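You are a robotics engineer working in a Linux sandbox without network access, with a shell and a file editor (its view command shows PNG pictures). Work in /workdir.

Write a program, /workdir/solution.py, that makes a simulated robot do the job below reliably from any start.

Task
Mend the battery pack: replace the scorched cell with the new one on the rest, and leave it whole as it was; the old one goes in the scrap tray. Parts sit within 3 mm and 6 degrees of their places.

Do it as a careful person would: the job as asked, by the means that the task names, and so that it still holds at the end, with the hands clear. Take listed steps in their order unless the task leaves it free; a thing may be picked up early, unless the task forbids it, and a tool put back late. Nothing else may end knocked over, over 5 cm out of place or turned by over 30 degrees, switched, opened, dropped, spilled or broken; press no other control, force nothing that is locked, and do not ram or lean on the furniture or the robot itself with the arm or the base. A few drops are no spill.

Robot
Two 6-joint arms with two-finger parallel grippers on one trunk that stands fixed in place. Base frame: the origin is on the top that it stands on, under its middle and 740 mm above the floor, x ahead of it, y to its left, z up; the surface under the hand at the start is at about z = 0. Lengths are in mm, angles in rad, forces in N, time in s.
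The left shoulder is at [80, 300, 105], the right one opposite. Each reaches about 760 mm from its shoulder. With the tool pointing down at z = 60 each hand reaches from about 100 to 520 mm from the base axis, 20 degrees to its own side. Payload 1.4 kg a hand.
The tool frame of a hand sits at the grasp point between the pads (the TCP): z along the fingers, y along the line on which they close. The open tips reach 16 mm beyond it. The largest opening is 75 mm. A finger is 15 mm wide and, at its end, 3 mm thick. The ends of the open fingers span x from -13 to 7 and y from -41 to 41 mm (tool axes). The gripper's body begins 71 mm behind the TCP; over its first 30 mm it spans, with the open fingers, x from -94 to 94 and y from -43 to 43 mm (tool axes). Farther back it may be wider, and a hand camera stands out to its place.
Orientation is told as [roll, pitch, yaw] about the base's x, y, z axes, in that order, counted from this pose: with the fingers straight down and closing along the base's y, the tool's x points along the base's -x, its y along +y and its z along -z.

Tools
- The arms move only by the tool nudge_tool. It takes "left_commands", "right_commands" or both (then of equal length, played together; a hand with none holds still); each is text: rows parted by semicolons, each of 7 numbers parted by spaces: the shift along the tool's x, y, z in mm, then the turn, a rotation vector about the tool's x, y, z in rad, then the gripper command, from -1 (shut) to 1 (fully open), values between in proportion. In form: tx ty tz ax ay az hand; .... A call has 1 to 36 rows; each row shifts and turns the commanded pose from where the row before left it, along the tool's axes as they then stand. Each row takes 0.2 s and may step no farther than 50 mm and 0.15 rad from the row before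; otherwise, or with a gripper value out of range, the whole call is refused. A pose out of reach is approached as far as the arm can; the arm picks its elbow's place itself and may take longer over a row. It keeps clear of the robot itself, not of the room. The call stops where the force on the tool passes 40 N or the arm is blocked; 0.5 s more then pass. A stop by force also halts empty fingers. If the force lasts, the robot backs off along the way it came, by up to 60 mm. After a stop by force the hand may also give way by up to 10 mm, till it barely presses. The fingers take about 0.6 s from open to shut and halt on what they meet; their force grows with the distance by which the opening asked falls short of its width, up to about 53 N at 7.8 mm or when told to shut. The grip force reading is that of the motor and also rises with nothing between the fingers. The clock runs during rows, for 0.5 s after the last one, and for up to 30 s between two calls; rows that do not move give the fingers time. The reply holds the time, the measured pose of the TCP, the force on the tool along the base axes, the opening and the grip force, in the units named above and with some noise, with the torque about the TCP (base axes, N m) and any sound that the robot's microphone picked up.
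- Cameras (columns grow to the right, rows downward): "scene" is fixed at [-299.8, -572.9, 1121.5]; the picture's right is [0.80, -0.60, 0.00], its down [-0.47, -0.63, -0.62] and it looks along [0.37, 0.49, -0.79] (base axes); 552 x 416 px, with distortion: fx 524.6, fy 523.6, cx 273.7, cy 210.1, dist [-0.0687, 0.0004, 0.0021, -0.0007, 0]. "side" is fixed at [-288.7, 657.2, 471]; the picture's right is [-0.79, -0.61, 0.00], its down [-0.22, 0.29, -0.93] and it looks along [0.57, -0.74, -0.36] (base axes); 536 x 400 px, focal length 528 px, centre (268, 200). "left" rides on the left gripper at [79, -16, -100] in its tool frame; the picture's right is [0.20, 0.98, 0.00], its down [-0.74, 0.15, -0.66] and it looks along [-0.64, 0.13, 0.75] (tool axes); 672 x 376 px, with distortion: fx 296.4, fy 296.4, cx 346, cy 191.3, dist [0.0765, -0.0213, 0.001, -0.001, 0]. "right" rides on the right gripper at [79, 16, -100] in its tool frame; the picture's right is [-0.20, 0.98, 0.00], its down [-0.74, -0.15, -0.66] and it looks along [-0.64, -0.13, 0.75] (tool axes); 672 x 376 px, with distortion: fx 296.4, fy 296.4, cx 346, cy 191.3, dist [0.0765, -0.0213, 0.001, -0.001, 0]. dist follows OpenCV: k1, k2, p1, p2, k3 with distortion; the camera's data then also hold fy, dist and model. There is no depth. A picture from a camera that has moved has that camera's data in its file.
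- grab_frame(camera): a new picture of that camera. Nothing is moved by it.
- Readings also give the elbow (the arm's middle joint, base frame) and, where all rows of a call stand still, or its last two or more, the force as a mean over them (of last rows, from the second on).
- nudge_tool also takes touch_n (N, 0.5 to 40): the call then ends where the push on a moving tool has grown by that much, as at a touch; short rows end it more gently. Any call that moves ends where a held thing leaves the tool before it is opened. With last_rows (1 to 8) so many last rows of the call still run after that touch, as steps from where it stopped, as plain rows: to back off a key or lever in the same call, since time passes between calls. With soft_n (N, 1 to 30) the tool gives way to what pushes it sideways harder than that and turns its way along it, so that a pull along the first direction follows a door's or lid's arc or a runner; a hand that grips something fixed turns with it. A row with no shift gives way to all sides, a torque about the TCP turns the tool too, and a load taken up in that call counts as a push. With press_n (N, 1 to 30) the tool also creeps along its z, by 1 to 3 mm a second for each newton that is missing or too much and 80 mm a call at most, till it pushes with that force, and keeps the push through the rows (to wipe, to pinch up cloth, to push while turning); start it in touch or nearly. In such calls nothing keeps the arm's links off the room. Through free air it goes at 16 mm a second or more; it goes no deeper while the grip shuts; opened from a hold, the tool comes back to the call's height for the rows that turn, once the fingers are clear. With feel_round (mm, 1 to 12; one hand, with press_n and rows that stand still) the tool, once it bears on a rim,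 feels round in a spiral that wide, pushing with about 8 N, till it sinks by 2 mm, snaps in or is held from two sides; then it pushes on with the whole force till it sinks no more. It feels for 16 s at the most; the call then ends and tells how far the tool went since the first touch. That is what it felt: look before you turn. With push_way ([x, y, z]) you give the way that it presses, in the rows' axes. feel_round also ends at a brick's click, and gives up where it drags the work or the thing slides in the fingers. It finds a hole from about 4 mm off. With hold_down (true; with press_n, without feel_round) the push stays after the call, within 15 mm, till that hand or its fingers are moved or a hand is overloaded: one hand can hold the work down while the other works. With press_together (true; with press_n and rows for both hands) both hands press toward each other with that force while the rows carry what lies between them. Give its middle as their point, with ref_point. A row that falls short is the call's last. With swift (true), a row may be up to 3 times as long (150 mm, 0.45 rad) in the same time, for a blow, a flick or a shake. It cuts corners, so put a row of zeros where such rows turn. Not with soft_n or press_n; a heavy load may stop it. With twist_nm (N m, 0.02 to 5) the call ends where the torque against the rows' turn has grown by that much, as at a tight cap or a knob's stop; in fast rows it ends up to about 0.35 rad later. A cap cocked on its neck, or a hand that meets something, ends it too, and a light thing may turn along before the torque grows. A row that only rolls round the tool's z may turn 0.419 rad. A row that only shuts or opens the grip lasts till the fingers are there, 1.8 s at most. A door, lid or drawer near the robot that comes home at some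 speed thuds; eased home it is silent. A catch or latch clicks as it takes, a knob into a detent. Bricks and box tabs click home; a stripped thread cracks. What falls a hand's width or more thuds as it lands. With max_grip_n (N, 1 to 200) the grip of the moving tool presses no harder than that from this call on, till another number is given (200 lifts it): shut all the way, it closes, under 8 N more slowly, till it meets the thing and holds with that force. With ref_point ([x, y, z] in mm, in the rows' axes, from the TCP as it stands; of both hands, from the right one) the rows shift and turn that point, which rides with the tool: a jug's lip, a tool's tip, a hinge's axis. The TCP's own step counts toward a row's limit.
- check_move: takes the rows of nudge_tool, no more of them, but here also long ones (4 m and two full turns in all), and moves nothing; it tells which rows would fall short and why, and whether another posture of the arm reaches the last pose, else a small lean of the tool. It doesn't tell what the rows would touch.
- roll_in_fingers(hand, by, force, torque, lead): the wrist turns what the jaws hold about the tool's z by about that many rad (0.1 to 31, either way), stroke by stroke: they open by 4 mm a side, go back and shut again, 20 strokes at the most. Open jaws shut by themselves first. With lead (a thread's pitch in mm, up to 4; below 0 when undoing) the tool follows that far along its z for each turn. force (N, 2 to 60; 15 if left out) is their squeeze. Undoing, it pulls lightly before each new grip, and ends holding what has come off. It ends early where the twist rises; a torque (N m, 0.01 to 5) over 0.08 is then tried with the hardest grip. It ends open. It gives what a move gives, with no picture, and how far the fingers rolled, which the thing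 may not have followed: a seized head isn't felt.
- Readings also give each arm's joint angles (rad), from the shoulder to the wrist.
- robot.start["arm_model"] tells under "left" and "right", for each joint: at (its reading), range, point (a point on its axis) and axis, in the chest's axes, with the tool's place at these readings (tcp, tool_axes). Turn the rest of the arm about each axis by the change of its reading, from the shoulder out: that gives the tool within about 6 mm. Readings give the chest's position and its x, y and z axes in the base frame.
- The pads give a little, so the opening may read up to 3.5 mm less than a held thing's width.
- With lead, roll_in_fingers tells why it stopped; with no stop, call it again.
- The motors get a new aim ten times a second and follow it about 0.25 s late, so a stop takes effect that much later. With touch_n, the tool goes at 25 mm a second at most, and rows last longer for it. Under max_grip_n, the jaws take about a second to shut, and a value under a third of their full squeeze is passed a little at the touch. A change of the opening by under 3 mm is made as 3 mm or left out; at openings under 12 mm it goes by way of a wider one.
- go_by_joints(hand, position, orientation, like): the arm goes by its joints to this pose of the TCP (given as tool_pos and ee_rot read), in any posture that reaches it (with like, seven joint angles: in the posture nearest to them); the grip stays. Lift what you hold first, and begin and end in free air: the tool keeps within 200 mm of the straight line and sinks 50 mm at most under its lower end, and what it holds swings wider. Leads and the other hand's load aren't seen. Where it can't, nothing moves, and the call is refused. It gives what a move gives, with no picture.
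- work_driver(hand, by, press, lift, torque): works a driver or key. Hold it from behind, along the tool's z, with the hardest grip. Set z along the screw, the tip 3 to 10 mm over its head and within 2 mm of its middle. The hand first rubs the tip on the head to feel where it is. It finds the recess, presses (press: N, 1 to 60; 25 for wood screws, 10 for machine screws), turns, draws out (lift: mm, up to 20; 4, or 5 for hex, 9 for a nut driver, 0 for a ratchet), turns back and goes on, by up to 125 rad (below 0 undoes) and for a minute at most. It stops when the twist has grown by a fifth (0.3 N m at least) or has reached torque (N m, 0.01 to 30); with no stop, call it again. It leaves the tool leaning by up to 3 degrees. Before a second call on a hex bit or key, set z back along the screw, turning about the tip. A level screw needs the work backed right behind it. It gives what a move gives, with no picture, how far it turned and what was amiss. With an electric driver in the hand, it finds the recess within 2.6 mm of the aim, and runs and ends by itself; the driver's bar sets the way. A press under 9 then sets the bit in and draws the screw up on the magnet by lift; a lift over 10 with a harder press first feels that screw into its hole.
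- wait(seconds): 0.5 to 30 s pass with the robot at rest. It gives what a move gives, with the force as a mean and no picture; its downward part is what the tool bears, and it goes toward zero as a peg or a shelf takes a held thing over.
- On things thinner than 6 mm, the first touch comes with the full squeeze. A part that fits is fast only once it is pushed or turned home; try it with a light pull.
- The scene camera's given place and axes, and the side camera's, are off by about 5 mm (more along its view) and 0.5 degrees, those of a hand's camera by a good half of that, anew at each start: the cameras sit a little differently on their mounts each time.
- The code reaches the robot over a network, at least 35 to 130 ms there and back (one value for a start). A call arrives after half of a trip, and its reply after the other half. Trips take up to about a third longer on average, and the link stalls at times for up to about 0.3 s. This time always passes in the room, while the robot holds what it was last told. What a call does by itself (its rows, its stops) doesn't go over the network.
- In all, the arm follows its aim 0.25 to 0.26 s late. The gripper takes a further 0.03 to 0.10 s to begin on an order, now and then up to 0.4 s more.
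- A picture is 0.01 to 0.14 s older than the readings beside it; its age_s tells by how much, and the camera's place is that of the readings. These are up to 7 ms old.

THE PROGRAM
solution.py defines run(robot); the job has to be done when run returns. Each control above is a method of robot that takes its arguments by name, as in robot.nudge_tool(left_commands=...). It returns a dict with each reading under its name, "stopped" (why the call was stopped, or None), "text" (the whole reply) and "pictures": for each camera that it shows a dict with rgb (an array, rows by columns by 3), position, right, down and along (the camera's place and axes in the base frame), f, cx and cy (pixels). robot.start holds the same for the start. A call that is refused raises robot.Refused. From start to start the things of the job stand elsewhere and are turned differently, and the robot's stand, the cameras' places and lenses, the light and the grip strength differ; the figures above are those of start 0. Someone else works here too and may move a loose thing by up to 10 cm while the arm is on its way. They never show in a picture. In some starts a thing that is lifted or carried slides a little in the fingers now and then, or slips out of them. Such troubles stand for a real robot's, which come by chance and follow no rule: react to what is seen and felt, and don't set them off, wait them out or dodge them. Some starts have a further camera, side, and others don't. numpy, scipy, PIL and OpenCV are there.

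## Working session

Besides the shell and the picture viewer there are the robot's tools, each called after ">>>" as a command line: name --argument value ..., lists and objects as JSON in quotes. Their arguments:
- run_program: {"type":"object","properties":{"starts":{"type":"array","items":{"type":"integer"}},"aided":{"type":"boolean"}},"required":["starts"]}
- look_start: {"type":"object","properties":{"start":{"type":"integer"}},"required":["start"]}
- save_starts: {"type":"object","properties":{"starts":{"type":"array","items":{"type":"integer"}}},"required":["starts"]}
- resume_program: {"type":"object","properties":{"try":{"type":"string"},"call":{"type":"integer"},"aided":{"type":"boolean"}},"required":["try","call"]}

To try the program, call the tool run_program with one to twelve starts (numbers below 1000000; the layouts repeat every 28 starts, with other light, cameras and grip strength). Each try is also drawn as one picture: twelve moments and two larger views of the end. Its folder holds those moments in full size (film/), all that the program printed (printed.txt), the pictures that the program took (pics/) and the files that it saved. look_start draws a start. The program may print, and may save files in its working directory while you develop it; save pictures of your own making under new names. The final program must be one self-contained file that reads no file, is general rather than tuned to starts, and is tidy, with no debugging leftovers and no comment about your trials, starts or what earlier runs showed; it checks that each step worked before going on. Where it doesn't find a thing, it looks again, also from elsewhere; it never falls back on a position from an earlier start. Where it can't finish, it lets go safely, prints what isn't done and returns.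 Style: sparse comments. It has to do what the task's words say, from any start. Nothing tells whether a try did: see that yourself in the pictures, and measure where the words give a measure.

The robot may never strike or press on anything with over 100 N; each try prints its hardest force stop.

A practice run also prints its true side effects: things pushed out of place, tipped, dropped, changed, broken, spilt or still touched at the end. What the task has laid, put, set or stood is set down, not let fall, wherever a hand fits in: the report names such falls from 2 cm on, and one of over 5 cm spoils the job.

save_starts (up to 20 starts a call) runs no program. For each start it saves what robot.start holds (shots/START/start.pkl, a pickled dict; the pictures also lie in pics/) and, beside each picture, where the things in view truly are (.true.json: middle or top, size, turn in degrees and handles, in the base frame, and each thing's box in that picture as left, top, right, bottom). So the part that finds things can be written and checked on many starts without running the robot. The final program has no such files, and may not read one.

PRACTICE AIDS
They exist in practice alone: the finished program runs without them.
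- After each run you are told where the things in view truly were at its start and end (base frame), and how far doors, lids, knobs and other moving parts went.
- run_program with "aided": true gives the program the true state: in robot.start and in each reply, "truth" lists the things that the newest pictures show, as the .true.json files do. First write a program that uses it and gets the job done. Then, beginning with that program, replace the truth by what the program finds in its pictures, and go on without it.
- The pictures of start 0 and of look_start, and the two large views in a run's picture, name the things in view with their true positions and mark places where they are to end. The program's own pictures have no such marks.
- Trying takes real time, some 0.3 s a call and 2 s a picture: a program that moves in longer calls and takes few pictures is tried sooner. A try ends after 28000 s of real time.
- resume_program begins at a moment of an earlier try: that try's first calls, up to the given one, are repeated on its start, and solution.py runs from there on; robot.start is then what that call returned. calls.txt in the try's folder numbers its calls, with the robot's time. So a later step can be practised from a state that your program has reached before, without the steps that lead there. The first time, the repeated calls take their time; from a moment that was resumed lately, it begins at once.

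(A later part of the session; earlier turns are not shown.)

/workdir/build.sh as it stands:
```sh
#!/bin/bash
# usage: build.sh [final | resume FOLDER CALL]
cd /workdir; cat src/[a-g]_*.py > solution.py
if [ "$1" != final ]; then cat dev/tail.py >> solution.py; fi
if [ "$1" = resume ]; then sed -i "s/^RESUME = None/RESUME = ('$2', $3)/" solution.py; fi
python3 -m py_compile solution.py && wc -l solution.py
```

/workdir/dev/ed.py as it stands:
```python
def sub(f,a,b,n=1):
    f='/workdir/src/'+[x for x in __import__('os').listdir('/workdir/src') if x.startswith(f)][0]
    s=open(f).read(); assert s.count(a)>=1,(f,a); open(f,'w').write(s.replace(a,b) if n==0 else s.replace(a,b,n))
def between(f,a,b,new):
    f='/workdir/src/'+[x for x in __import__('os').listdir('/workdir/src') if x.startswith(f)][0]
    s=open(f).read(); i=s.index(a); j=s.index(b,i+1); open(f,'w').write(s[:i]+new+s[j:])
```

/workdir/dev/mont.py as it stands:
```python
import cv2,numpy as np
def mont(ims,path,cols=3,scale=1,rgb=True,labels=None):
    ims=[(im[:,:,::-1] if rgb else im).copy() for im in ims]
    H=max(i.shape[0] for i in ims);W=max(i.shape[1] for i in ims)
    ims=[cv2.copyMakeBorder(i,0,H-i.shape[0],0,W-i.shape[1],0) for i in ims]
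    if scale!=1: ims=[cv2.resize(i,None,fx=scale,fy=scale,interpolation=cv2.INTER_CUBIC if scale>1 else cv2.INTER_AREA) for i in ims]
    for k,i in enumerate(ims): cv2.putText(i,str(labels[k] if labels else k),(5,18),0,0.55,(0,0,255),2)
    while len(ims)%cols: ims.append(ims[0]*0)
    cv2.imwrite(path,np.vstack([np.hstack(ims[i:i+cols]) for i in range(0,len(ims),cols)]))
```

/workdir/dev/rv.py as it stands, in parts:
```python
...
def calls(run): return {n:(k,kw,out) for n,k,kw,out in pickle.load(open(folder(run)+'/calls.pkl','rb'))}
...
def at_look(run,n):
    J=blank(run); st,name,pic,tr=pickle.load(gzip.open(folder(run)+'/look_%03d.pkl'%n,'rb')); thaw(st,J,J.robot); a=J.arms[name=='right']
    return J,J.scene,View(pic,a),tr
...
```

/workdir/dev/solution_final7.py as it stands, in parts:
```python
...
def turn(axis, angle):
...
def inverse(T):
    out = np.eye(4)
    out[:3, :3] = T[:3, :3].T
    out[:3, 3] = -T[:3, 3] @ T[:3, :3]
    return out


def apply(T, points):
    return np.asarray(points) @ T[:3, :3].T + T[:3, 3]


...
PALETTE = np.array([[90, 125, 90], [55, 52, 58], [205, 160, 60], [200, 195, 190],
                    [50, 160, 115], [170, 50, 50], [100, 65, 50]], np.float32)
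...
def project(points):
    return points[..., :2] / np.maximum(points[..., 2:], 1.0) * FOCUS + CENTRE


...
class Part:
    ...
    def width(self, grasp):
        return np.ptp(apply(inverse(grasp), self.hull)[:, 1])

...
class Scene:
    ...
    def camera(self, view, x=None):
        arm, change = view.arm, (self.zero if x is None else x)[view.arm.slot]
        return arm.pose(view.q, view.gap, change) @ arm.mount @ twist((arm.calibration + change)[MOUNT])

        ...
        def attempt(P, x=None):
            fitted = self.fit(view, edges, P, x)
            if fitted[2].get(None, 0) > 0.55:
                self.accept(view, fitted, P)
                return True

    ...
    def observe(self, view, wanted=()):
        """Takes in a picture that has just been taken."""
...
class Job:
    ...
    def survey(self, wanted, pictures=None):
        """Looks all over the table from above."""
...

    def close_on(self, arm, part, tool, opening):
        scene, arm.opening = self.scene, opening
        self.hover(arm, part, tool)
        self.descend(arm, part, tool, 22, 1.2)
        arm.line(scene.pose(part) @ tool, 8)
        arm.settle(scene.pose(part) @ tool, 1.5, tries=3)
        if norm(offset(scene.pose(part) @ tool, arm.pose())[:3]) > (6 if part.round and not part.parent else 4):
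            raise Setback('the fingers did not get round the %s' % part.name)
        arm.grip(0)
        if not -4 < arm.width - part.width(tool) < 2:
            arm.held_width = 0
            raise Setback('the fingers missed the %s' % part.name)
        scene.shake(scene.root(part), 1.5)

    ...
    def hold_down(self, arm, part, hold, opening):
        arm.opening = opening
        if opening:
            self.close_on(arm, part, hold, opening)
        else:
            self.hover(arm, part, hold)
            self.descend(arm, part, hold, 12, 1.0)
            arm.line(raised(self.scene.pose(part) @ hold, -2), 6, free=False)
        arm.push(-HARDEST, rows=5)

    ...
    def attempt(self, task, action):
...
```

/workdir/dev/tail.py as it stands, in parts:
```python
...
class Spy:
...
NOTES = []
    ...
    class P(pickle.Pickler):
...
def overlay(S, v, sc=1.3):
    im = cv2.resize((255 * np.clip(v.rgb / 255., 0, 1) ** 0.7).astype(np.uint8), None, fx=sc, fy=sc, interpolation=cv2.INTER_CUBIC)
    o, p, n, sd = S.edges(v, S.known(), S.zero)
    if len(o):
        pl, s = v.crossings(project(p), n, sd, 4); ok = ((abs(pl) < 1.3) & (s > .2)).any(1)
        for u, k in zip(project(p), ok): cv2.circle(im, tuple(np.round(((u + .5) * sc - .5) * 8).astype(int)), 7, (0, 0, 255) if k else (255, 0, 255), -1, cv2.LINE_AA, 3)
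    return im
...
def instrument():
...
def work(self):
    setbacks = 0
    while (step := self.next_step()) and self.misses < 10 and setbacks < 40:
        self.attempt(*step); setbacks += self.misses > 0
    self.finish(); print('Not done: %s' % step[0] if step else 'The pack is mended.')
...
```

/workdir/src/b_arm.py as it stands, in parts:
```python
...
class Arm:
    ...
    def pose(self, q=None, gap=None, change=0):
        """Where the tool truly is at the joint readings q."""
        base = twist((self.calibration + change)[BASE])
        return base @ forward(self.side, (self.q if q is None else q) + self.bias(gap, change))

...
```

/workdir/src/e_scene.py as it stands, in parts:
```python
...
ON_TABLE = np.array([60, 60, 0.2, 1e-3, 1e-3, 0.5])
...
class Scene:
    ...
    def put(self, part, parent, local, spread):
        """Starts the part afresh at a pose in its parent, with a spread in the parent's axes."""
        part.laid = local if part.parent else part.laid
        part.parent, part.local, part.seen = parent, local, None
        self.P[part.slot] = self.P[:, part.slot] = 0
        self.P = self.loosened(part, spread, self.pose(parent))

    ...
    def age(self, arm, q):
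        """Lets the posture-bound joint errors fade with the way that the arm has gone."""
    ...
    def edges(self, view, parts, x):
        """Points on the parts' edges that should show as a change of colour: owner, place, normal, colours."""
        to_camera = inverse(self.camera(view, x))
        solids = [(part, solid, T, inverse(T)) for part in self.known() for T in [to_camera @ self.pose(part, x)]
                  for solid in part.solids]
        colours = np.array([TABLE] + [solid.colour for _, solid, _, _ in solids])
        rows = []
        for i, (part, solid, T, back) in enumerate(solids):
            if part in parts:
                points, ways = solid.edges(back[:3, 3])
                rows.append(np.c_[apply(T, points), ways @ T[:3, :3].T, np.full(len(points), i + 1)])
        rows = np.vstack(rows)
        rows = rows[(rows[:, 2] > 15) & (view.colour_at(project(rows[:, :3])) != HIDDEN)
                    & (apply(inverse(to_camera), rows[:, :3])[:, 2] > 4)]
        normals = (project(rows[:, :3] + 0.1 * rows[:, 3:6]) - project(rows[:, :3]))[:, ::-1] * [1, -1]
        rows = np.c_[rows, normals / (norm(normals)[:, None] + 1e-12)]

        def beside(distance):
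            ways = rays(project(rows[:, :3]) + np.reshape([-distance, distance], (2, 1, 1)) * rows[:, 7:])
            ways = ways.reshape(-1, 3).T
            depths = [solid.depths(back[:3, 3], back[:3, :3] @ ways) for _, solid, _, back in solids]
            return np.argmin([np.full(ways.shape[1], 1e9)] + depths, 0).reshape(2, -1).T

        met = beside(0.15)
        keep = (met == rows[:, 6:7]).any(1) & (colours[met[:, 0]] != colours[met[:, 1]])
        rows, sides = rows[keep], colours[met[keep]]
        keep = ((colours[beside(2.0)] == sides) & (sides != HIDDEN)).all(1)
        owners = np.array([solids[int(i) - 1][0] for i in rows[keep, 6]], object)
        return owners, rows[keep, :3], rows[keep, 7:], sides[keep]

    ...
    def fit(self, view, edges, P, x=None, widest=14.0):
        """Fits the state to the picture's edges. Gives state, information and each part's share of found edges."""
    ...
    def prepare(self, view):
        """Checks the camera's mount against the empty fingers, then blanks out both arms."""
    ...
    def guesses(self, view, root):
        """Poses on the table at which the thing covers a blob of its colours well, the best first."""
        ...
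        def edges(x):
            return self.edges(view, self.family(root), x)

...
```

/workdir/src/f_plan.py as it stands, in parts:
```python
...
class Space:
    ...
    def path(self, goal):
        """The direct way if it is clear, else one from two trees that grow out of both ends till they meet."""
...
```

View /workdir/v/a.png

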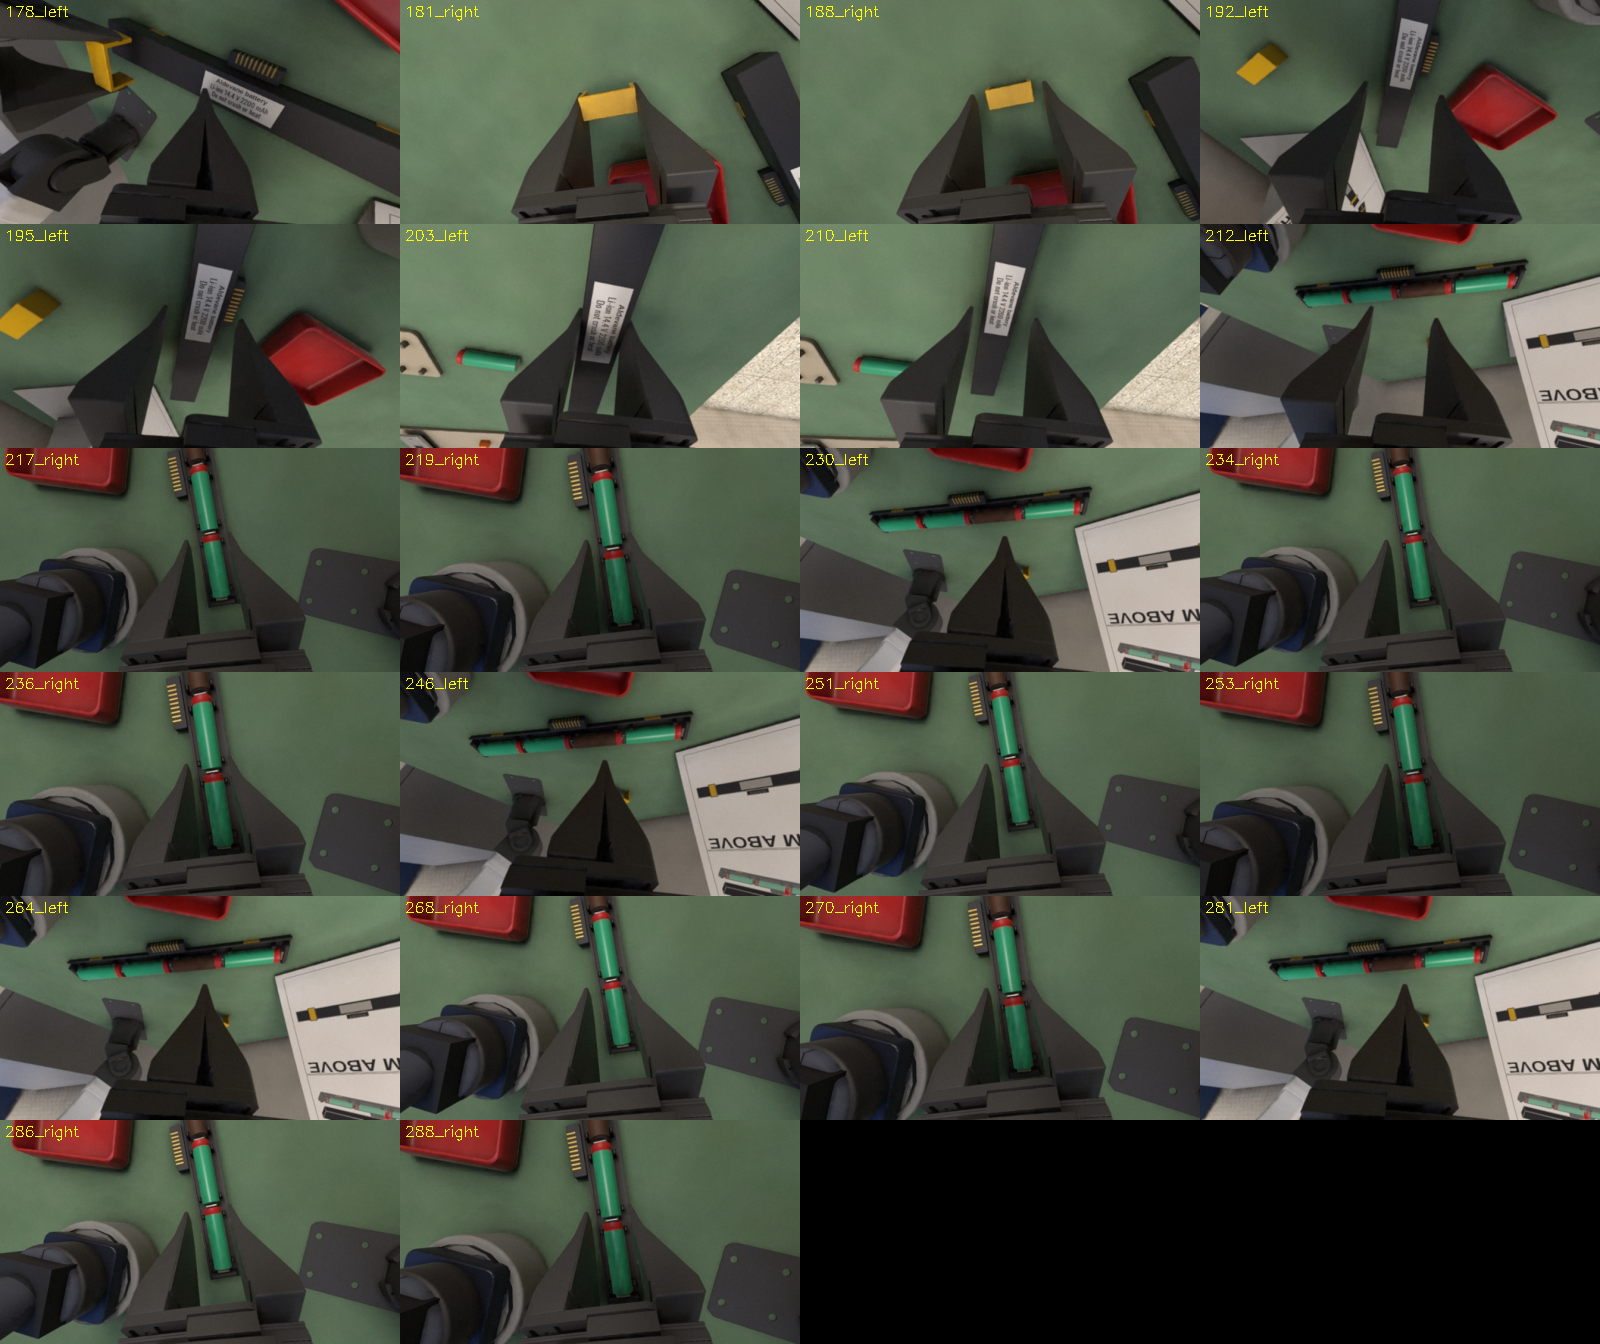

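```bash
cd /workdir && python3 - <<'E'
import glob,os
for run in ('079_start3065','079_start3060','079_start3066'):
    L=[l.split() for l in open('/workdir/runs/%s/calls.txt'%run) if l.strip()]
    g=[l[0] for l in L if 'grab_frame' in l]
    fs=[os.path.basename(f)[:-4] for f in sorted(glob.glob('/workdir/runs/%s/pics/*.png'%run)) if not os.path.basename(f).startswith('000')]
    print(run,len(g),len(fs)); print(' '.join('%s=%s'%(a,b) for a,b in zip(fs,g)))
E
sed -n 194,210p runs/079_start3065/calls.txt; ls runs/079_start3065; cat dev/t_blk4.py | head -40
```

```text
079_start3065 70 70
008_left=6 010_left=8 013_left=10 015_left=12 020_right=15 022_right=17 025_right=19 027_right=21 031_left=24 034_left=26 036_left=28 044_left=34 050_left=39 053_left=41 055_left=43 062_right=49 064_right=51 077_left=62 081_right=65 087_right=70 091_right=73 093_right=75 100_left=81 102_left=83 127_left=105 129_left=107 138_left=114 144_left=120 149_right=124 154_left=128 156_left=130 163_right=136 165_right=138 178_left=150 181_right=153 188_right=159 192_left=163 195_left=165 203_left=173 210_left=179 212_left=181 217_right=185 219_right=187 230_left=197 234_right=201 236_right=203 246_left=212 251_right=216 253_right=218 264_left=228 268_right=232 270_right=234 281_left=244 286_right=248 288_right=250 298_left=260 303_right=264 305_right=266 317_left=277 321_right=281 323_right=283 336_left=295 340_right=299 342_right=301 353_left=311 357_right=315 359_right=317 370_left=327 374_right=331 376_right=333
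079_start3060 75 75
008_left=6 010_left=8 013_left=10 015_left=12 020_right=15 022_right=17 025_right=19 027_right=21 032_left=24 034_left=26 047_left=37 053_left=42 059_right=45 061_right=47 067_left=52 069_left=54 081_right=65 085_left=68 091_left=73 093_left=75 096_left=77 102_right=83 105_right=85 117_left=96 120_right=99 126_right=104 130_left=107 132_left=109 138_left=115 144_left=120 146_left=122 149_left=124 151_left=126 156_right=131 158_right=133 171_left=145 175_right=148 180_right=153 184_left=156 186_left=158 193_left=165 196_left=167 198_left=169 216_left=186 220_right=190 225_left=194 227_left=196 234_left=203 248_left=216 253_left=221 256_left=223 265_left=232 267_left=234 272_left=239 286_left=252 289_right=255 292_right=257 295_right=260 297_right=262 299_right=264 301_right=266 303_right=268 305_right=270 309_right=273 311_right=275 314_right=278 316_right=280 318_right=282 320_right=284 322_right=286 326_right=289 328_right=291 330_right=293 332_right=295 335_right=298
079_start3066 84 84
008_left=6 010_left=8 013_left=10 015_left=12 020_right=15 022_right=17 025_right=19 027_right=21 032_left=24 034_left=26 045_left=35 052_left=41 056_right=44 058_right=46 065_left=51 067_left=53 080_right=64 084_left=67 089_left=72 092_left=74 094_left=76 101_right=82 103_right=84 116_left=96 120_right=99 125_right=104 128_right=106 130_right=108 138_right=115 143_right=120 145_right=122 149_left=125 151_left=127 157_right=132 159_right=134 172_left=146 175_right=149 182_right=155 187_left=159 189_left=161 191_left=163 193_left=165 197_right=168 199_right=170 201_right=172 203_right=174 207_right=177 209_right=179 221_right=190 223_right=192 240_right=208 242_right=210 246_left=214 249_left=216 258_right=225 261_right=227 265_left=231 267_left=233 273_right=238 275_right=240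 285_left=250 288_right=253 290_right=255 307_right=271 311_right=274 314_right=277 316_right=279 325_right=288 338_right=300 344_left=306 346_left=308 352_left=313 354_left=315 366_left=327 377_right=337 379_right=339 384_right=344 386_right=346 392_right=352 403_left=362 405_left=364 412_left=371 417_left=376 420_right=379
194 495.7 s nudge_tool
195 498.9 s nudge_tool
196 503.1 s nudge_tool
197 503.1 s grab_frame
198 509.3 s nudge_tool
199 517.5 s nudge_tool
200 521.9 s nudge_tool
201 521.9 s grab_frame
202 523.9 s nudge_tool
203 524.0 s grab_frame
204 525.1 s nudge_tool
205 527.1 s nudge_tool
206 528.7 s nudge_tool
207 530.2 s nudge_tool
208 532.4 s nudge_tool
209 540.7 s nudge_tool
210 545.3 s nudge_tool
calls.txt
film
film.png
pics
printed.txt
solution.py
exec(open('/workdir/dev/rv.py').read().replace("__main__","x"))
import re
for run in ('071_start3036','053_start3016','067_start6027'):
    L=open(folder(run)+'/notes.txt').read().split('\n'); C=calls(run)
    for i,l in enumerate(L):
        m=re.match(r' *(\d+) +\S+ +push (\w) 8 ',l)
        if not m: continue
        n=int(m[1]); what=[x for x in L[:i] if 'pull_out' in x][-1].split()[3]
        lk=int([x for x in L[:i] if ' look ' in x][-1].split()[0]); J,S,v,tr=at_look(run,lk); P=J.arms[m[2]=='r']
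        q=P.q=P.read_joints(C[n-1][2]); print(run,what,n,q.round(2),'F0',C[n-1][2][P.name+'_force'])
        for k,f in enumerate(np.linspace(0,35,10)[2:]):
            if not any(x.split()[0]==str(n+k) and ' push ' in x for x in L if x): break
            o=C[n+k][2]; q1=P.read_joints(o); aim=P.pushing(q,f)[0]
            W=-np.linalg.solve(jacobian(P.side,q1).T,STIFFNESS*(aim-q1-P.leading(0)))
            print('  %2.0f dz %4.1f'%(f,(forward(P.side,q1)-forward(P.side,q))[2,3]),'pred',W[:3].round(0),(W[3:]/1e3).round(2),'read',o[P.name+'_force'],o[P.name+'_wrist_torque'],o[P.name+'_gripper_width'],[x[:140] for x in extra(o) if 'allow' not in x and 'stops so' not in x and 'chest' not in x])
```

```bash
cd /workdir && sed -n 185,196p runs/079_start3065/calls.txt; cat > solution.py <<'E'
def run(robot):
    s = robot.start
    print({k: v for k, v in s.items() if k.startswith('right_')}, s.get('stopped'))
    robot.grab_frame(camera='right')
    for g in (-1, -1):
        r = robot.nudge_tool(right_commands='; '.join(['0 0 0 0 0 0 %s' % g] * 4))
        print(r['right_gripper_width'], r['right_grasp_force'], r['right_tool_pos'], r['right_force'], r['stopped'])
    robot.grab_frame(camera='right')
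    robot.grab_frame(camera='scene')
E
```

```text
185 476.2 s grab_frame
186 478.2 s nudge_tool
187 478.2 s grab_frame
188 479.4 s nudge_tool
189 480.4 s nudge_tool
190 482.4 s nudge_tool
191 483.9 s nudge_tool
192 485.5 s nudge_tool
193 487.7 s nudge_tool
194 495.7 s nudge_tool
195 498.9 s nudge_tool
196 503.1 s nudge_tool
```

>>> resume_program --try "079_start3065" --call 190 --aided true

```text
start 3065: the program ran to its end; ended at 486 s after 5 calls; force stops 0; side effects: pack shell is still touched; picture: runs/081_start3065/film.png
truly, at the start (base frame, mm): battery shell middle [373.0, 203.0, 8.0], turned -170.0 degrees; cell middle [440.0, 405.0, 9.0], turned -48.0 degrees; battery lid middle [372.0, 209.0, 15.0], turned -170.0 degrees; lid clip middle [475.0, 227.0, 15.0], turned -170.0 degrees; lid clip middle [270.0, 192.0, 15.0], turned -170.0 degrees; scrap tray top [152.0, 71.0, 4.0], turned -87.0 degrees; rest middle [516.0, 346.0, 7.0], turned -135.0 degrees; leaflet middle [520.0, 2.0, 133.0], turned -140.0 degrees; scrap tray middle [152.0, 71.0, 14.0], turned -87.0 degrees; orange keycap middle [674.0, 559.0, 12.0], turned -135.0 degrees; red keycap middle [633.0, 600.0, 12.0], turned -135.0 degrees
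truly, at the end (base frame, mm): battery shell middle [149.0, -65.0, 8.0], turned 23.0 degrees; cell middle [56.0, -111.0, 12.0], turned 23.0 degrees; cell middle [120.0, -84.0, 12.0], turned 23.0 degrees; cell middle [440.0, 405.0, 9.0], turned -48.0 degrees; cell middle [247.0, -31.0, 12.0], turned 23.0 degrees; battery lid middle [269.0, 406.0, 9.0], turned 45.0 degrees; lid clip middle [292.0, 110.0, 13.0], turned 0.0 degrees; lid clip middle [250.0, -191.0, 13.0], turned -113.0 degrees; scorched cell middle [184.0, -58.0, 12.0], turned 23.0 degrees; scrap tray top [152.0, 71.0, 4.0], turned -87.0 degrees; scrap tray middle [152.0, 71.0, 14.0], turned -87.0 degrees; leaflet middle [520.0, 2.0, 133.0], turned -140.0 degrees
{'right_tool_pos': [105.8, -86.5, 26.8], 'right_ee_rot': [0.054, 0.695, -2.661], 'right_force': [-1.9, -0.8, 2.2], 'right_wrist_torque': [-0.03, -0.02, -0.06], 'right_gripper_width': 31.0, 'right_grasp_force': 0.1, 'right_joint angles': [2.056, -0.099, 0.0, 2.637, 0.679, 2.264, -1.52], 'right_elbow': [63.1, -306.0, 368.1]} None
24.4 55.3 [105.9, -86.3, 26.8] [-1.7, -1.9, 4.3] None
24.4 55.0 [105.9, -86.2, 26.8] [-2.3, -1.8, 3.2] None
```

```bash
cd /workdir && ls runs/081_start3065/pics/*.png && python3 - <<'E'
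import glob,cv2,numpy as np,os
def g(f,box,sc):
    im=cv2.imread(f); im=(255*(im/255.)**0.55).astype(np.uint8)[box[1]:box[3],box[0]:box[2]]; return cv2.resize(im,None,fx=sc,fy=sc,interpolation=cv2.INTER_CUBIC)
fs=sorted(glob.glob('/workdir/runs/081_start3065/pics/*right.png'))
ims=[g('/workdir/runs/079_start3065/pics/219_right.png',(270,0,470,320),3)]+[g(f,(270,0,470,320),3) for f in fs[-2:]]
cv2.imwrite('/workdir/v/b.png',np.hstack(ims))
E
```

```text
runs/081_start3065/pics/224_right.png
runs/081_start3065/pics/227_right.png
runs/081_start3065/pics/228_scene.png
```

View /workdir/v/b.png

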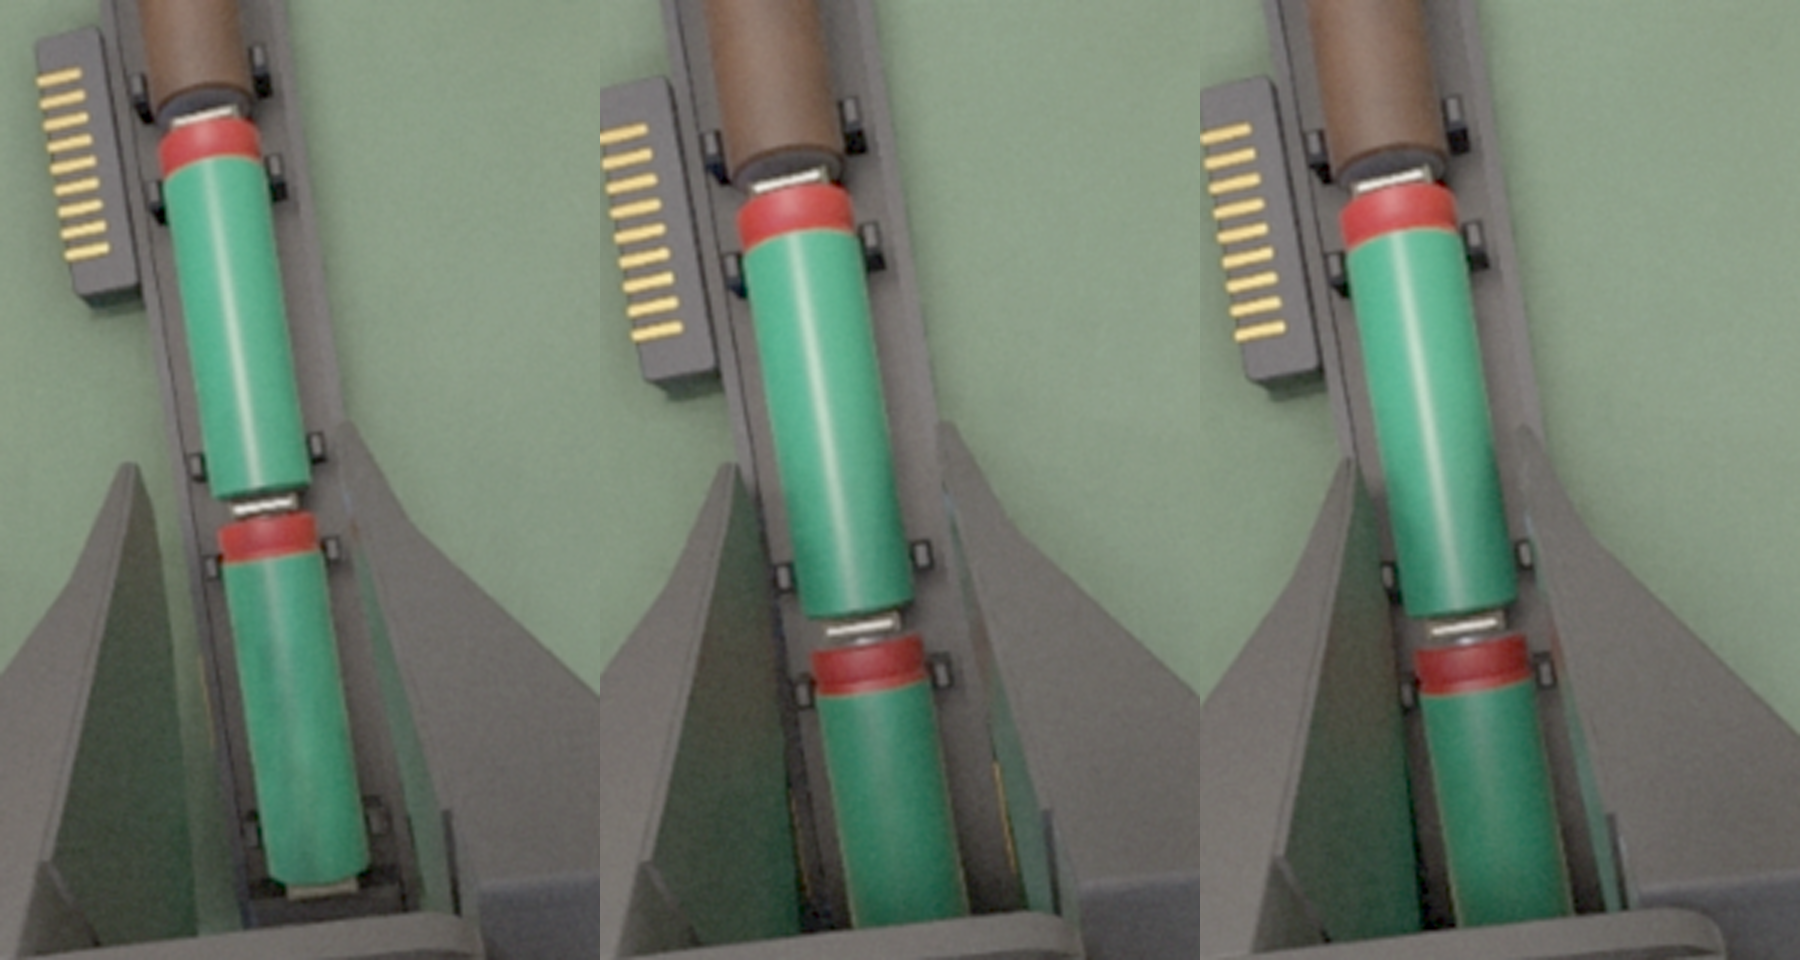

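```bash
cd /workdir && cp -r src dev/src_bak13 && python3 - <<'E'
exec(open('/workdir/dev/ed.py').read())
sub('g', "def close_on(self, arm, part, tool, opening):", "def close_on(self, arm, part, tool, opening, excess=2):")
sub('g', "if not -4 < arm.width - part.width(tool) < 2:", "if not -4 < arm.width - part.width(tool) < excess:")
sub('g', """        if opening:
            self.close_on(arm, part, hold, opening)
""", """        if opening:
            # Fingers that shut on the posts beside a cell hold the pack just as well.
            self.close_on(arm, part, hold, opening, 8 if part.round else 2)
""")
E
cat > dev/t_clip.py <<'E'

def run(robot):
    global SPY
    np.set_printoptions(precision=2, suppress=True, linewidth=200)
    SPY = Spy(robot); instrument()
    try:
        st = dict(robot.wait(seconds=.5)); st['pictures'] = {n: robot.grab_frame(camera=n)['pictures'][n] for n in ('left', 'right')}
        SPY.start = st; pickle.dump(st, open('start.pkl', 'wb'))
        job = Job(SPY); S = job.scene; clip = S.clips[0]
        clip.parent = clip.local = None; clip.laid = turn(Z, 0.0)
        job.attempt('look', lambda: job.survey([S.shell, S.tray, clip]))
        job.done |= {S.shell, S.old, S.new, S.lid, S.clips[1], S.tray}
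        job.work()
    except Exception:
        print(traceback.format_exc()[-900:])
    finally:
        open('notes.txt', 'w').write('\n'.join(NOTES) + '\n'); pickle.dump(SPY.log, open('calls.pkl', 'wb'))
E
./build.sh && cat dev/t_clip.py >> solution.py
```

```text
2158 solution.py
```

>>> resume_program --try "079_start3060" --call 260 --aided true

```text
start 3060: the program ran to its end; ended at 816 s after 121 calls; force stops 0; side effects: none; picture: runs/082_start3060/film.png
truly, at the start (base frame, mm): battery shell middle [467.0, 37.0, 8.0], turned -89.0 degrees; cell middle [435.0, 239.0, 9.0], turned 60.0 degrees; battery lid middle [460.0, 37.0, 15.0], turned -89.0 degrees; lid clip middle [459.0, 141.0, 15.0], turned -89.0 degrees; lid clip middle [462.0, -67.0, 15.0], turned -89.0 degrees; scrap tray top [357.0, -220.0, 4.0], turned 33.0 degrees; scrap tray middle [357.0, -220.0, 14.0], turned 33.0 degrees; rest middle [370.0, 160.0, 7.0], turned -90.0 degrees; orange keycap middle [331.0, 422.0, 12.0], turned -90.0 degrees; red keycap middle [273.0, 422.0, 12.0], turned -90.0 degrees; thumb nut middle [390.0, 480.0, 12.0], turned 0.0 degrees; switch plate middle [450.0, 480.0, 16.0], turned -90.0 degrees; keycap board middle [365.0, 480.0, 7.0], turned -90.0 degrees; purple keycap middle [331.0, 480.0, 12.0], turned -90.0 degrees; blue keycap middle [273.0, 480.0, 12.0], turned -90.0 degrees; green keycap middle [331.0, 538.0, 12.0], turned -90.0 degrees
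truly, at the end (base frame, mm): battery shell middle [233.0, -9.0, 8.0], turned -112.0 degrees; cell middle [214.0, -38.0, 12.0], turned -112.0 degrees; battery lid middle [227.0, -7.0, 15.0], turned -112.0 degrees; lid clip middle [266.0, 90.0, 15.0], turned -112.0 degrees; lid clip middle [188.0, -103.0, 15.0], turned -113.0 degrees; scorched cell middle [356.0, -221.0, 13.0], turned -177.0 degrees; scrap tray top [357.0, -220.0, 4.0], turned 33.0 degrees; scrap tray middle [357.0, -220.0, 14.0], turned 33.0 degrees; red keycap middle [273.0, 422.0, 12.0], turned -90.0 degrees
Could not put on a clip this time: the clip has to be reached another way.
Could not put on a clip this time: the clip has to be reached another way.
Could not put on a clip this time: the clip is not where it was.
Could not put on a clip this time: the clip is out of reach.
The pack is mended.
```

```bash
cd /workdir && grep -v "settle\|withdraw\|recover\| find \| push" runs/082_start3060/notes.txt | cut -c1-175 | head -75; ls runs/082_start3060/ov_* | sed 's/.*ov_//; s/.jpg//' | tr '\n' ' '
```

```text
  0   0.0 survey .
  5 556.0   look l pack OK [-158.3 -116.6  311.6] [-138.1   48.7   10.9] lid+clip 0.68 0.7s 
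  7 560.6   look l pack OK [ 0.5 -0.3 -3.3] [ 0.7 -0.1  0.1] lid+clip 0.90 0.2s 
  9 567.7   look l pack OK [-2.5  2.  -0.8] [ 0.3  0.3 -0.2] lid 0.82 0.1s 
 11 571.4   look l pack OK [ 0.  -1.3  0.4] [-0.1 -0.2  0.2] lid+clip 0.88 0.1s 
 14 584.5   look r pack OK [22.1 -6.7 11.3] [-2.1 -2.4  2.2] lid+clip 0.80 0.2s 
 16 588.8   look r pack OK [-3.8  0.7 -0.9] [-0.4  0.4 -0.1] conn+lid+clip 0.77 0.2s 
 18 595.8   look r pack MISS [0.4 0.2 0.2] [ 0. -0.  0.]  0.6s 
 20 600.0   look r pack OK [ 1.6  1.2 -1.3] [ 0.1 -0.1  0. ] conn+lid 0.81 0.2s 
 21 606.2 STEP put on a clip
 21 606.2 stand_up clip
 21 606.2 pick clip . .
 21 606.2 close_on right clip T(-14,-0,2|-180,t66) 62.9
 21 606.2 hover right clip T(-14,-0,2|-180,t66)
 23 613.5   look r clip OK [-3.   5.3 -3.7] [  0.1 -89.7  -0.2] lid 0.93; scra 0.96; clip 0.82 0.4s 
 23 613.5 SETBACK the clip has to be reached another way
 23 613.5 STEP put on a clip
 23 613.5 pick clip pack .
 23 613.5 close_on right clip T(-2,0,9|180,t0) 62.9
 23 613.5 hover right clip T(-2,0,9|180,t0)
 25 616.1   look r clip OK [ 0.6 -0.2  2. ] [   3.1 -179.4    0.4] scra 1.00; clip 0.70 0.5s 
 25 616.1 SETBACK the clip has to be reached another way
 25 616.1 STEP put on a clip
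 25 616.1 stand_up clip
 25 616.1 pick clip . .
 25 616.1 close_on right clip T(4,0,-14|180,t40) 62.9
 25 616.1 hover right clip T(4,0,-14|180,t40)
 28 628.4   look r clip MISS [-0.2  0.1  0. ] [-0. -0.  0.]  0.6s 
 28 628.4 SETBACK the clip is not where it was
 28 628.4 STEP put on a clip
 30 633.1   look r clip OK [-0.4 -0.1  0.7] [-0.1  0.1 -0.3] scra 1.00; clip 0.60 0.3s 
 30 633.1 stand_up clip
 30 633.1 pick clip . .
 30 633.1 close_on right clip T(7,0,-12|-0,t40) 62.9
 30 633.1 hover right clip T(7,0,-12|-0,t40)
 32 643.5   look r clip OK [-2.3  0.8 -2.2] [-0.1 -0.2  0.6] scra 0.83; clip 0.57 0.3s 
 32 643.5 descend right clip T(7,0,-12|-0,t40) 22 1.2
 34 646.5   look r clip OK [-0.1 -1.5 -1.5] [ 0.3 -0.1  0.3] scra 0.82; clip 0.88 0.3s 
 37 651.7   grip r 0 39.9
 38 653.7 lay_down right . T(456,-327,11|60,t81)
 41 663.3   look r clip OK [ 0.  -0.4 -0.4] [-0.2 -0.3  0.3] clip 0.89; scra 0.92 0.2s cli(-10,-7,5|7)
 43 667.6 release right . T(456,-327,9|-103,t90) .
 44 669.0   grip r 54 53.2
 46 671.1   look r clip OK [ 1.7 -2.2 -0.2] [-0.6  0.  -0.4] scra 0.91; clip 0.64 0.2s cli(-8,-5,0|-8)
 46 671.1 STEP put on a clip
 46 671.1 stand_up clip
 46 671.1 pick clip . .
 46 671.1 close_on right clip T(14,-0,-2|-0,t66) 62.9
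 46 671.1 hover right clip T(14,-0,-2|-0,t66)
 48 673.8   look r clip OK [ 1.1 -0.2  0.1] [-0.2  0.  -0.2] scra 0.93; clip 0.65 0.2s cli(-8,-5,0|13)
 48 673.8 descend right clip T(14,-0,-2|-0,t66) 22 1.2
 50 676.3   look r clip OK [ 2.   0.6 -1.1] [-0.1 -0.1 -0.4] scra 0.89; clip 0.64 0.2s cli(-8,-5,0|-17)
 53 681.2   grip r 0 39.9
 54 683.2 park clip . .
 54 683.2 lay_down right . T(335,-30,9|119,t90)
 56 707.8   look r clip OK [-0.3 -0.5 -0.4] [-0.4  1.3 -0. ] clip 0.88; scra 1.00 0.3s cli(-7,-3,4|72)
 58 712.1 release right . T(333,-30,9|-172,t90) .
 59 713.8   grip r 54 54.0
 61 715.8   look r clip MISS [-0.  0.  0.] [ 0.  0. -0.]  0.5s cli(-7,-2,0|61)
 61 715.8 pick clip . .
 63 718.8   look r clip OK [ 4.4 -1.9 -0.4] [ -0.4 -89.9   0.7] conn+lid 0.83; scra 1.00; clip 0.78 0.6s cli(-7,-2,4|-1)
 63 718.8 SETBACK the clip is out of reach
 63 718.8 STEP put on a clip
 65 721.1   look r clip OK [-0.3 -0.  -0.5] [-0.   0.1  0.3] conn+lid 0.95; scra 1.00; clip 0.78 0.2s cli(-7,-3,4|-1)
 65 721.1 stand_up clip
 65 721.1 pick clip . .
 66 726.8 close_on left clip T(7,-0,-12|0,t40) 62.9
 66 726.8 hover left clip T(7,-0,-12|0,t40)
 68 730.9   look l clip OK [ 5.1 -3.   3.8] [ 0.5 -0.7  1.5] lid 1.00; scra 0.93; clip 0.68 0.3s cli(-12,4,4|-3)
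 68 730.9 descend left clip T(7,-0,-12|0,t40) 22 1.2
 70 733.8   look l clip OK [-2.4 -1.   1. ] [ 0.2 -0.5  0.4] lid 0.77; scra 0.88; clip 0.62 0.3s cli(-12,4,4|-3)
 75 741.2   grip l 0 40.7
 76 743.3 lay_down left . T(334,-53,11|-120,t81)
 78 749.8   look l clip MISS [-0. -0. -0.] [-0. -0.  0.] conn+lid+clip 0.56 0.5s cli(-7,-8,8|-15)
 80 754.5 release left . T(334,-52,9|76,t90) .
005 007 009 011 014 016 018 020 023 025 028 030 032 034 041 046 048 050 056 061 063 065 068 070 078 083 086 088 099 101 106 
```

```bash
cd /workdir && python3 - <<'E'
exec(open('/workdir/dev/rv.py').read().replace("__main__","x"))
run='082_start3060'; ims=[]
for n in (23,25,28,30,32,34,46,48,61,63,68,78):
    J,S,v,tr=at_look(run,n); S.observe(v,[S.clips[0]]); c=S.clips[0]
    u=project(apply(inverse(S.camera(v)),S.pose(c)[:3,3])); x,y=int(np.clip(u[0]-60,0,552)),int(np.clip(u[1]-50,0,276))
    im=overlay(S,v,3.0)[y*3:y*3+300,x*3:x*3+360].copy()
    col=cv2.resize(np.vstack([PALETTE,[[0,0,120]]])[v.colours].astype(np.uint8)[y:y+100,x:x+120],None,fx=1.5,fy=1.5,interpolation=0)
    cv2.putText(im,'%d %s'%(n,c.seen is v),(4,20),0,.6,(255,255,0),2)
    ims.append(np.hstack([im,np.vstack([col,col*0])]))
cv2.imwrite('/workdir/v/a.png',np.vstack([np.hstack(ims[i:i+3]) for i in range(0,12,3)])[...,::-1])
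E
```

```text
(no output)
```

View /workdir/v/a.png

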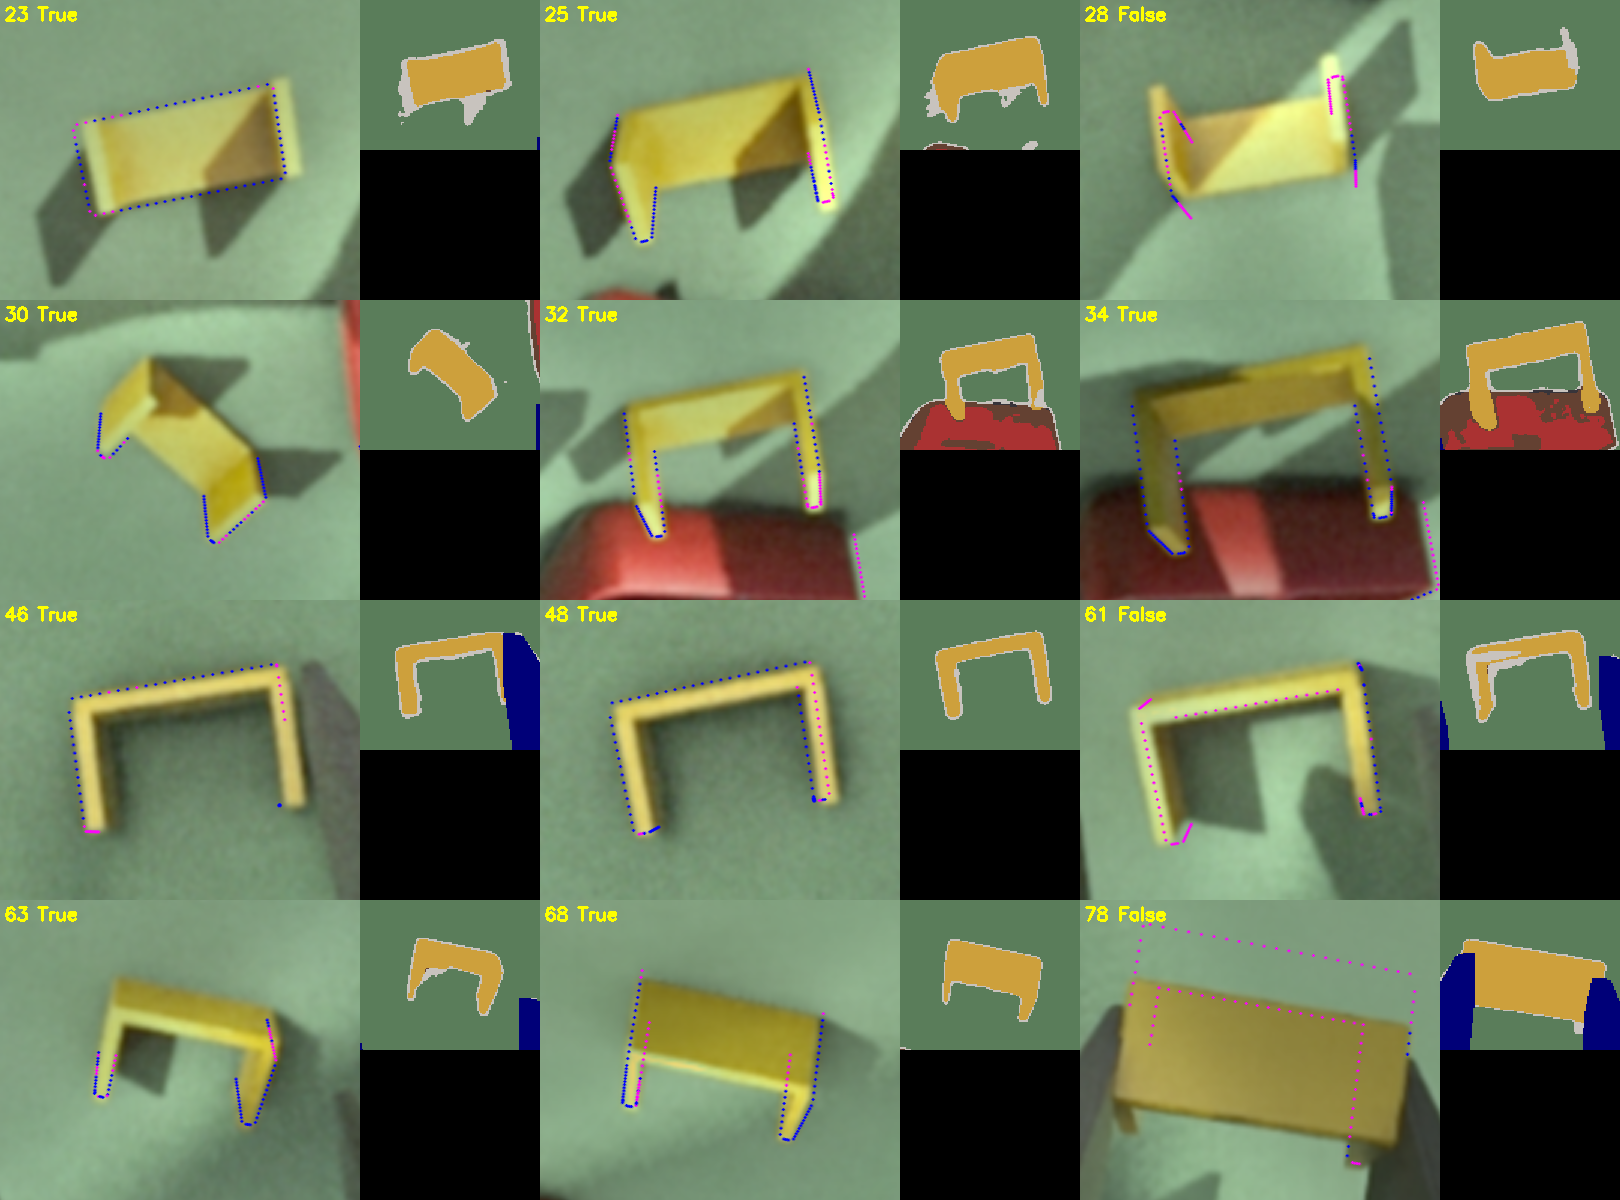

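```bash
cd /workdir && cat > dev/t_clip2.py <<'E'
src=open('/workdir/dev/rv.py').read().replace("__main__","x")
exec(src)
import inspect
code=open('/workdir/src/e_scene.py').read().replace("[:, 2] > 4)]","[:, 2] > (LOW if parts[0] in self.clips else 4))]"); exec(code)
def kind(T): return 'up' if T[2,2]>.7 else 'back' if T[2,2]<-.7 else 'side' if abs(T[2,0])>.7 else 'leg'
run='082_start3060'
for n,true in ((23,'back'),(25,'back'),(28,'back'),(30,'back'),(32,'back'),(34,'back'),(46,'side'),(48,'side'),(50,'side'),(61,'side'),(63,'side'),(65,'side'),(68,'side'),(70,'side'),(83,'?'),(86,'?'),(88,'?')):
    line='%3d %-4s'%(n,true)
    for LOW in (4,-3):
        J,S,v,tr=at_look(run,n); c=S.clips[0]; S.age(v.arm,v.q); S.prepare(v); P=S.P.copy(); before=c.local
        q=S.fit(v,lambda x:S.edges(v,[c],x),P)[2].get(None,0); line+=' || was %-4s %.2f:'%(kind(before),q)
        for T in S.guesses(v,c):
            S.P=P.copy(); S.put(c,None,T,ON_TABLE); q=S.fit(v,lambda x:S.edges(v,[c],x),S.P,widest=9)[2].get(None,0); line+=' %-4s %.2f'%(kind(T),q)
    print(line)
E
python3 dev/t_clip2.py; grep -l "stand_up" runs/*/notes.txt
```

```text
 23 back || was side 0.53: back 0.61 back 0.54 up   0.78 up   0.82 || was side 0.30: back 0.74 back 0.74 up   0.78 up   0.82
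 25 back || was up   0.15: back 0.71 back 0.68 up   0.27 up   0.24 || was up   0.28: back 0.73 back 0.71 up   0.19 up   0.19
 28 back || was back 0.51: back 0.60 back 0.53 up   0.35 up   0.33 || was back 0.60: back 0.62 back 0.61 up   0.26 up   0.30
 30 back || was back 0.79: back 0.87 back 0.84 up   0.43 up   0.45 || was back 0.78: back 0.72 back 0.78 up   0.41 up   0.41
 32 back || was back 0.57: back 0.57 back 0.65 side 0.72 side 0.69 || was back 0.63: back 0.72 back 0.72 side 0.48 side 0.48
 34 back || was back 0.89: back 0.86 back 0.87 side 0.45 side 0.13 || was back 0.87: back 0.86 back 0.87 side 0.50 side 0.51
 46 side || was side 0.59: side 0.67 side 0.67 || was side 0.82: side 0.85 side 0.85
 48 side || was side 0.52: side 0.78 side 0.74 || was side 0.69: side 0.67 side 0.63
 50 side || was side 0.67: side 0.59 side 0.62 || was side 0.64: side 0.66 side 0.63
 61 side || was side 0.51: side 0.46 side 0.46 || was side 0.64: side 0.62 side 0.62
 63 side || was side 0.57: side 0.54 side 0.53 back 0.79 back 0.78 || was side 0.71: side 0.71 side 0.71 back 0.58 back 0.58
 65 side || was back 0.77: side 0.61 side 0.64 back 0.75 back 0.74 || was back 0.57: side 0.70 side 0.70 back 0.59 back 0.59
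 68 side || was back 0.75: side 0.82 side 0.78 back 0.79 back 0.74 || was back 0.46: side 0.88 side 0.89 back 0.46 back 0.45
 70 side || was back 0.61: side 0.96 side 0.98 back 0.69 back 0.69 || was back 0.22: side 0.94 side 0.96 back 0.34 back 0.35
 83 ?    || was side 0.42: up   0.97 up   0.97 back 0.66 back 0.66 || was side 0.27: up   0.97 up   0.97 back 0.65 back 0.65
 86 ?    || was up   0.98: up   0.98 up   0.97 side 0.72 side 0.73 || was up   0.84: up   0.84 up   0.84 side 0.47 side 0.47
 88 ?    || was up   0.98: up   1.00 up   0.98 side 0.71 side 0.72 || was up   0.87: up   0.88 up   0.88 side 0.54 side 0.54
runs/036_start16/notes.txt
runs/037_start24/notes.txt
runs/039_start1009/notes.txt
runs/039_start1011/notes.txt
runs/039_start1012/notes.txt
runs/041_start2019/notes.txt
runs/043_start2035/notes.txt
runs/053_start3014/notes.txt
runs/053_start3021/notes.txt
runs/054_start3021/notes.txt
runs/063_start5013/notes.txt
runs/063_start5025/notes.txt
runs/082_start3060/notes.txt
```

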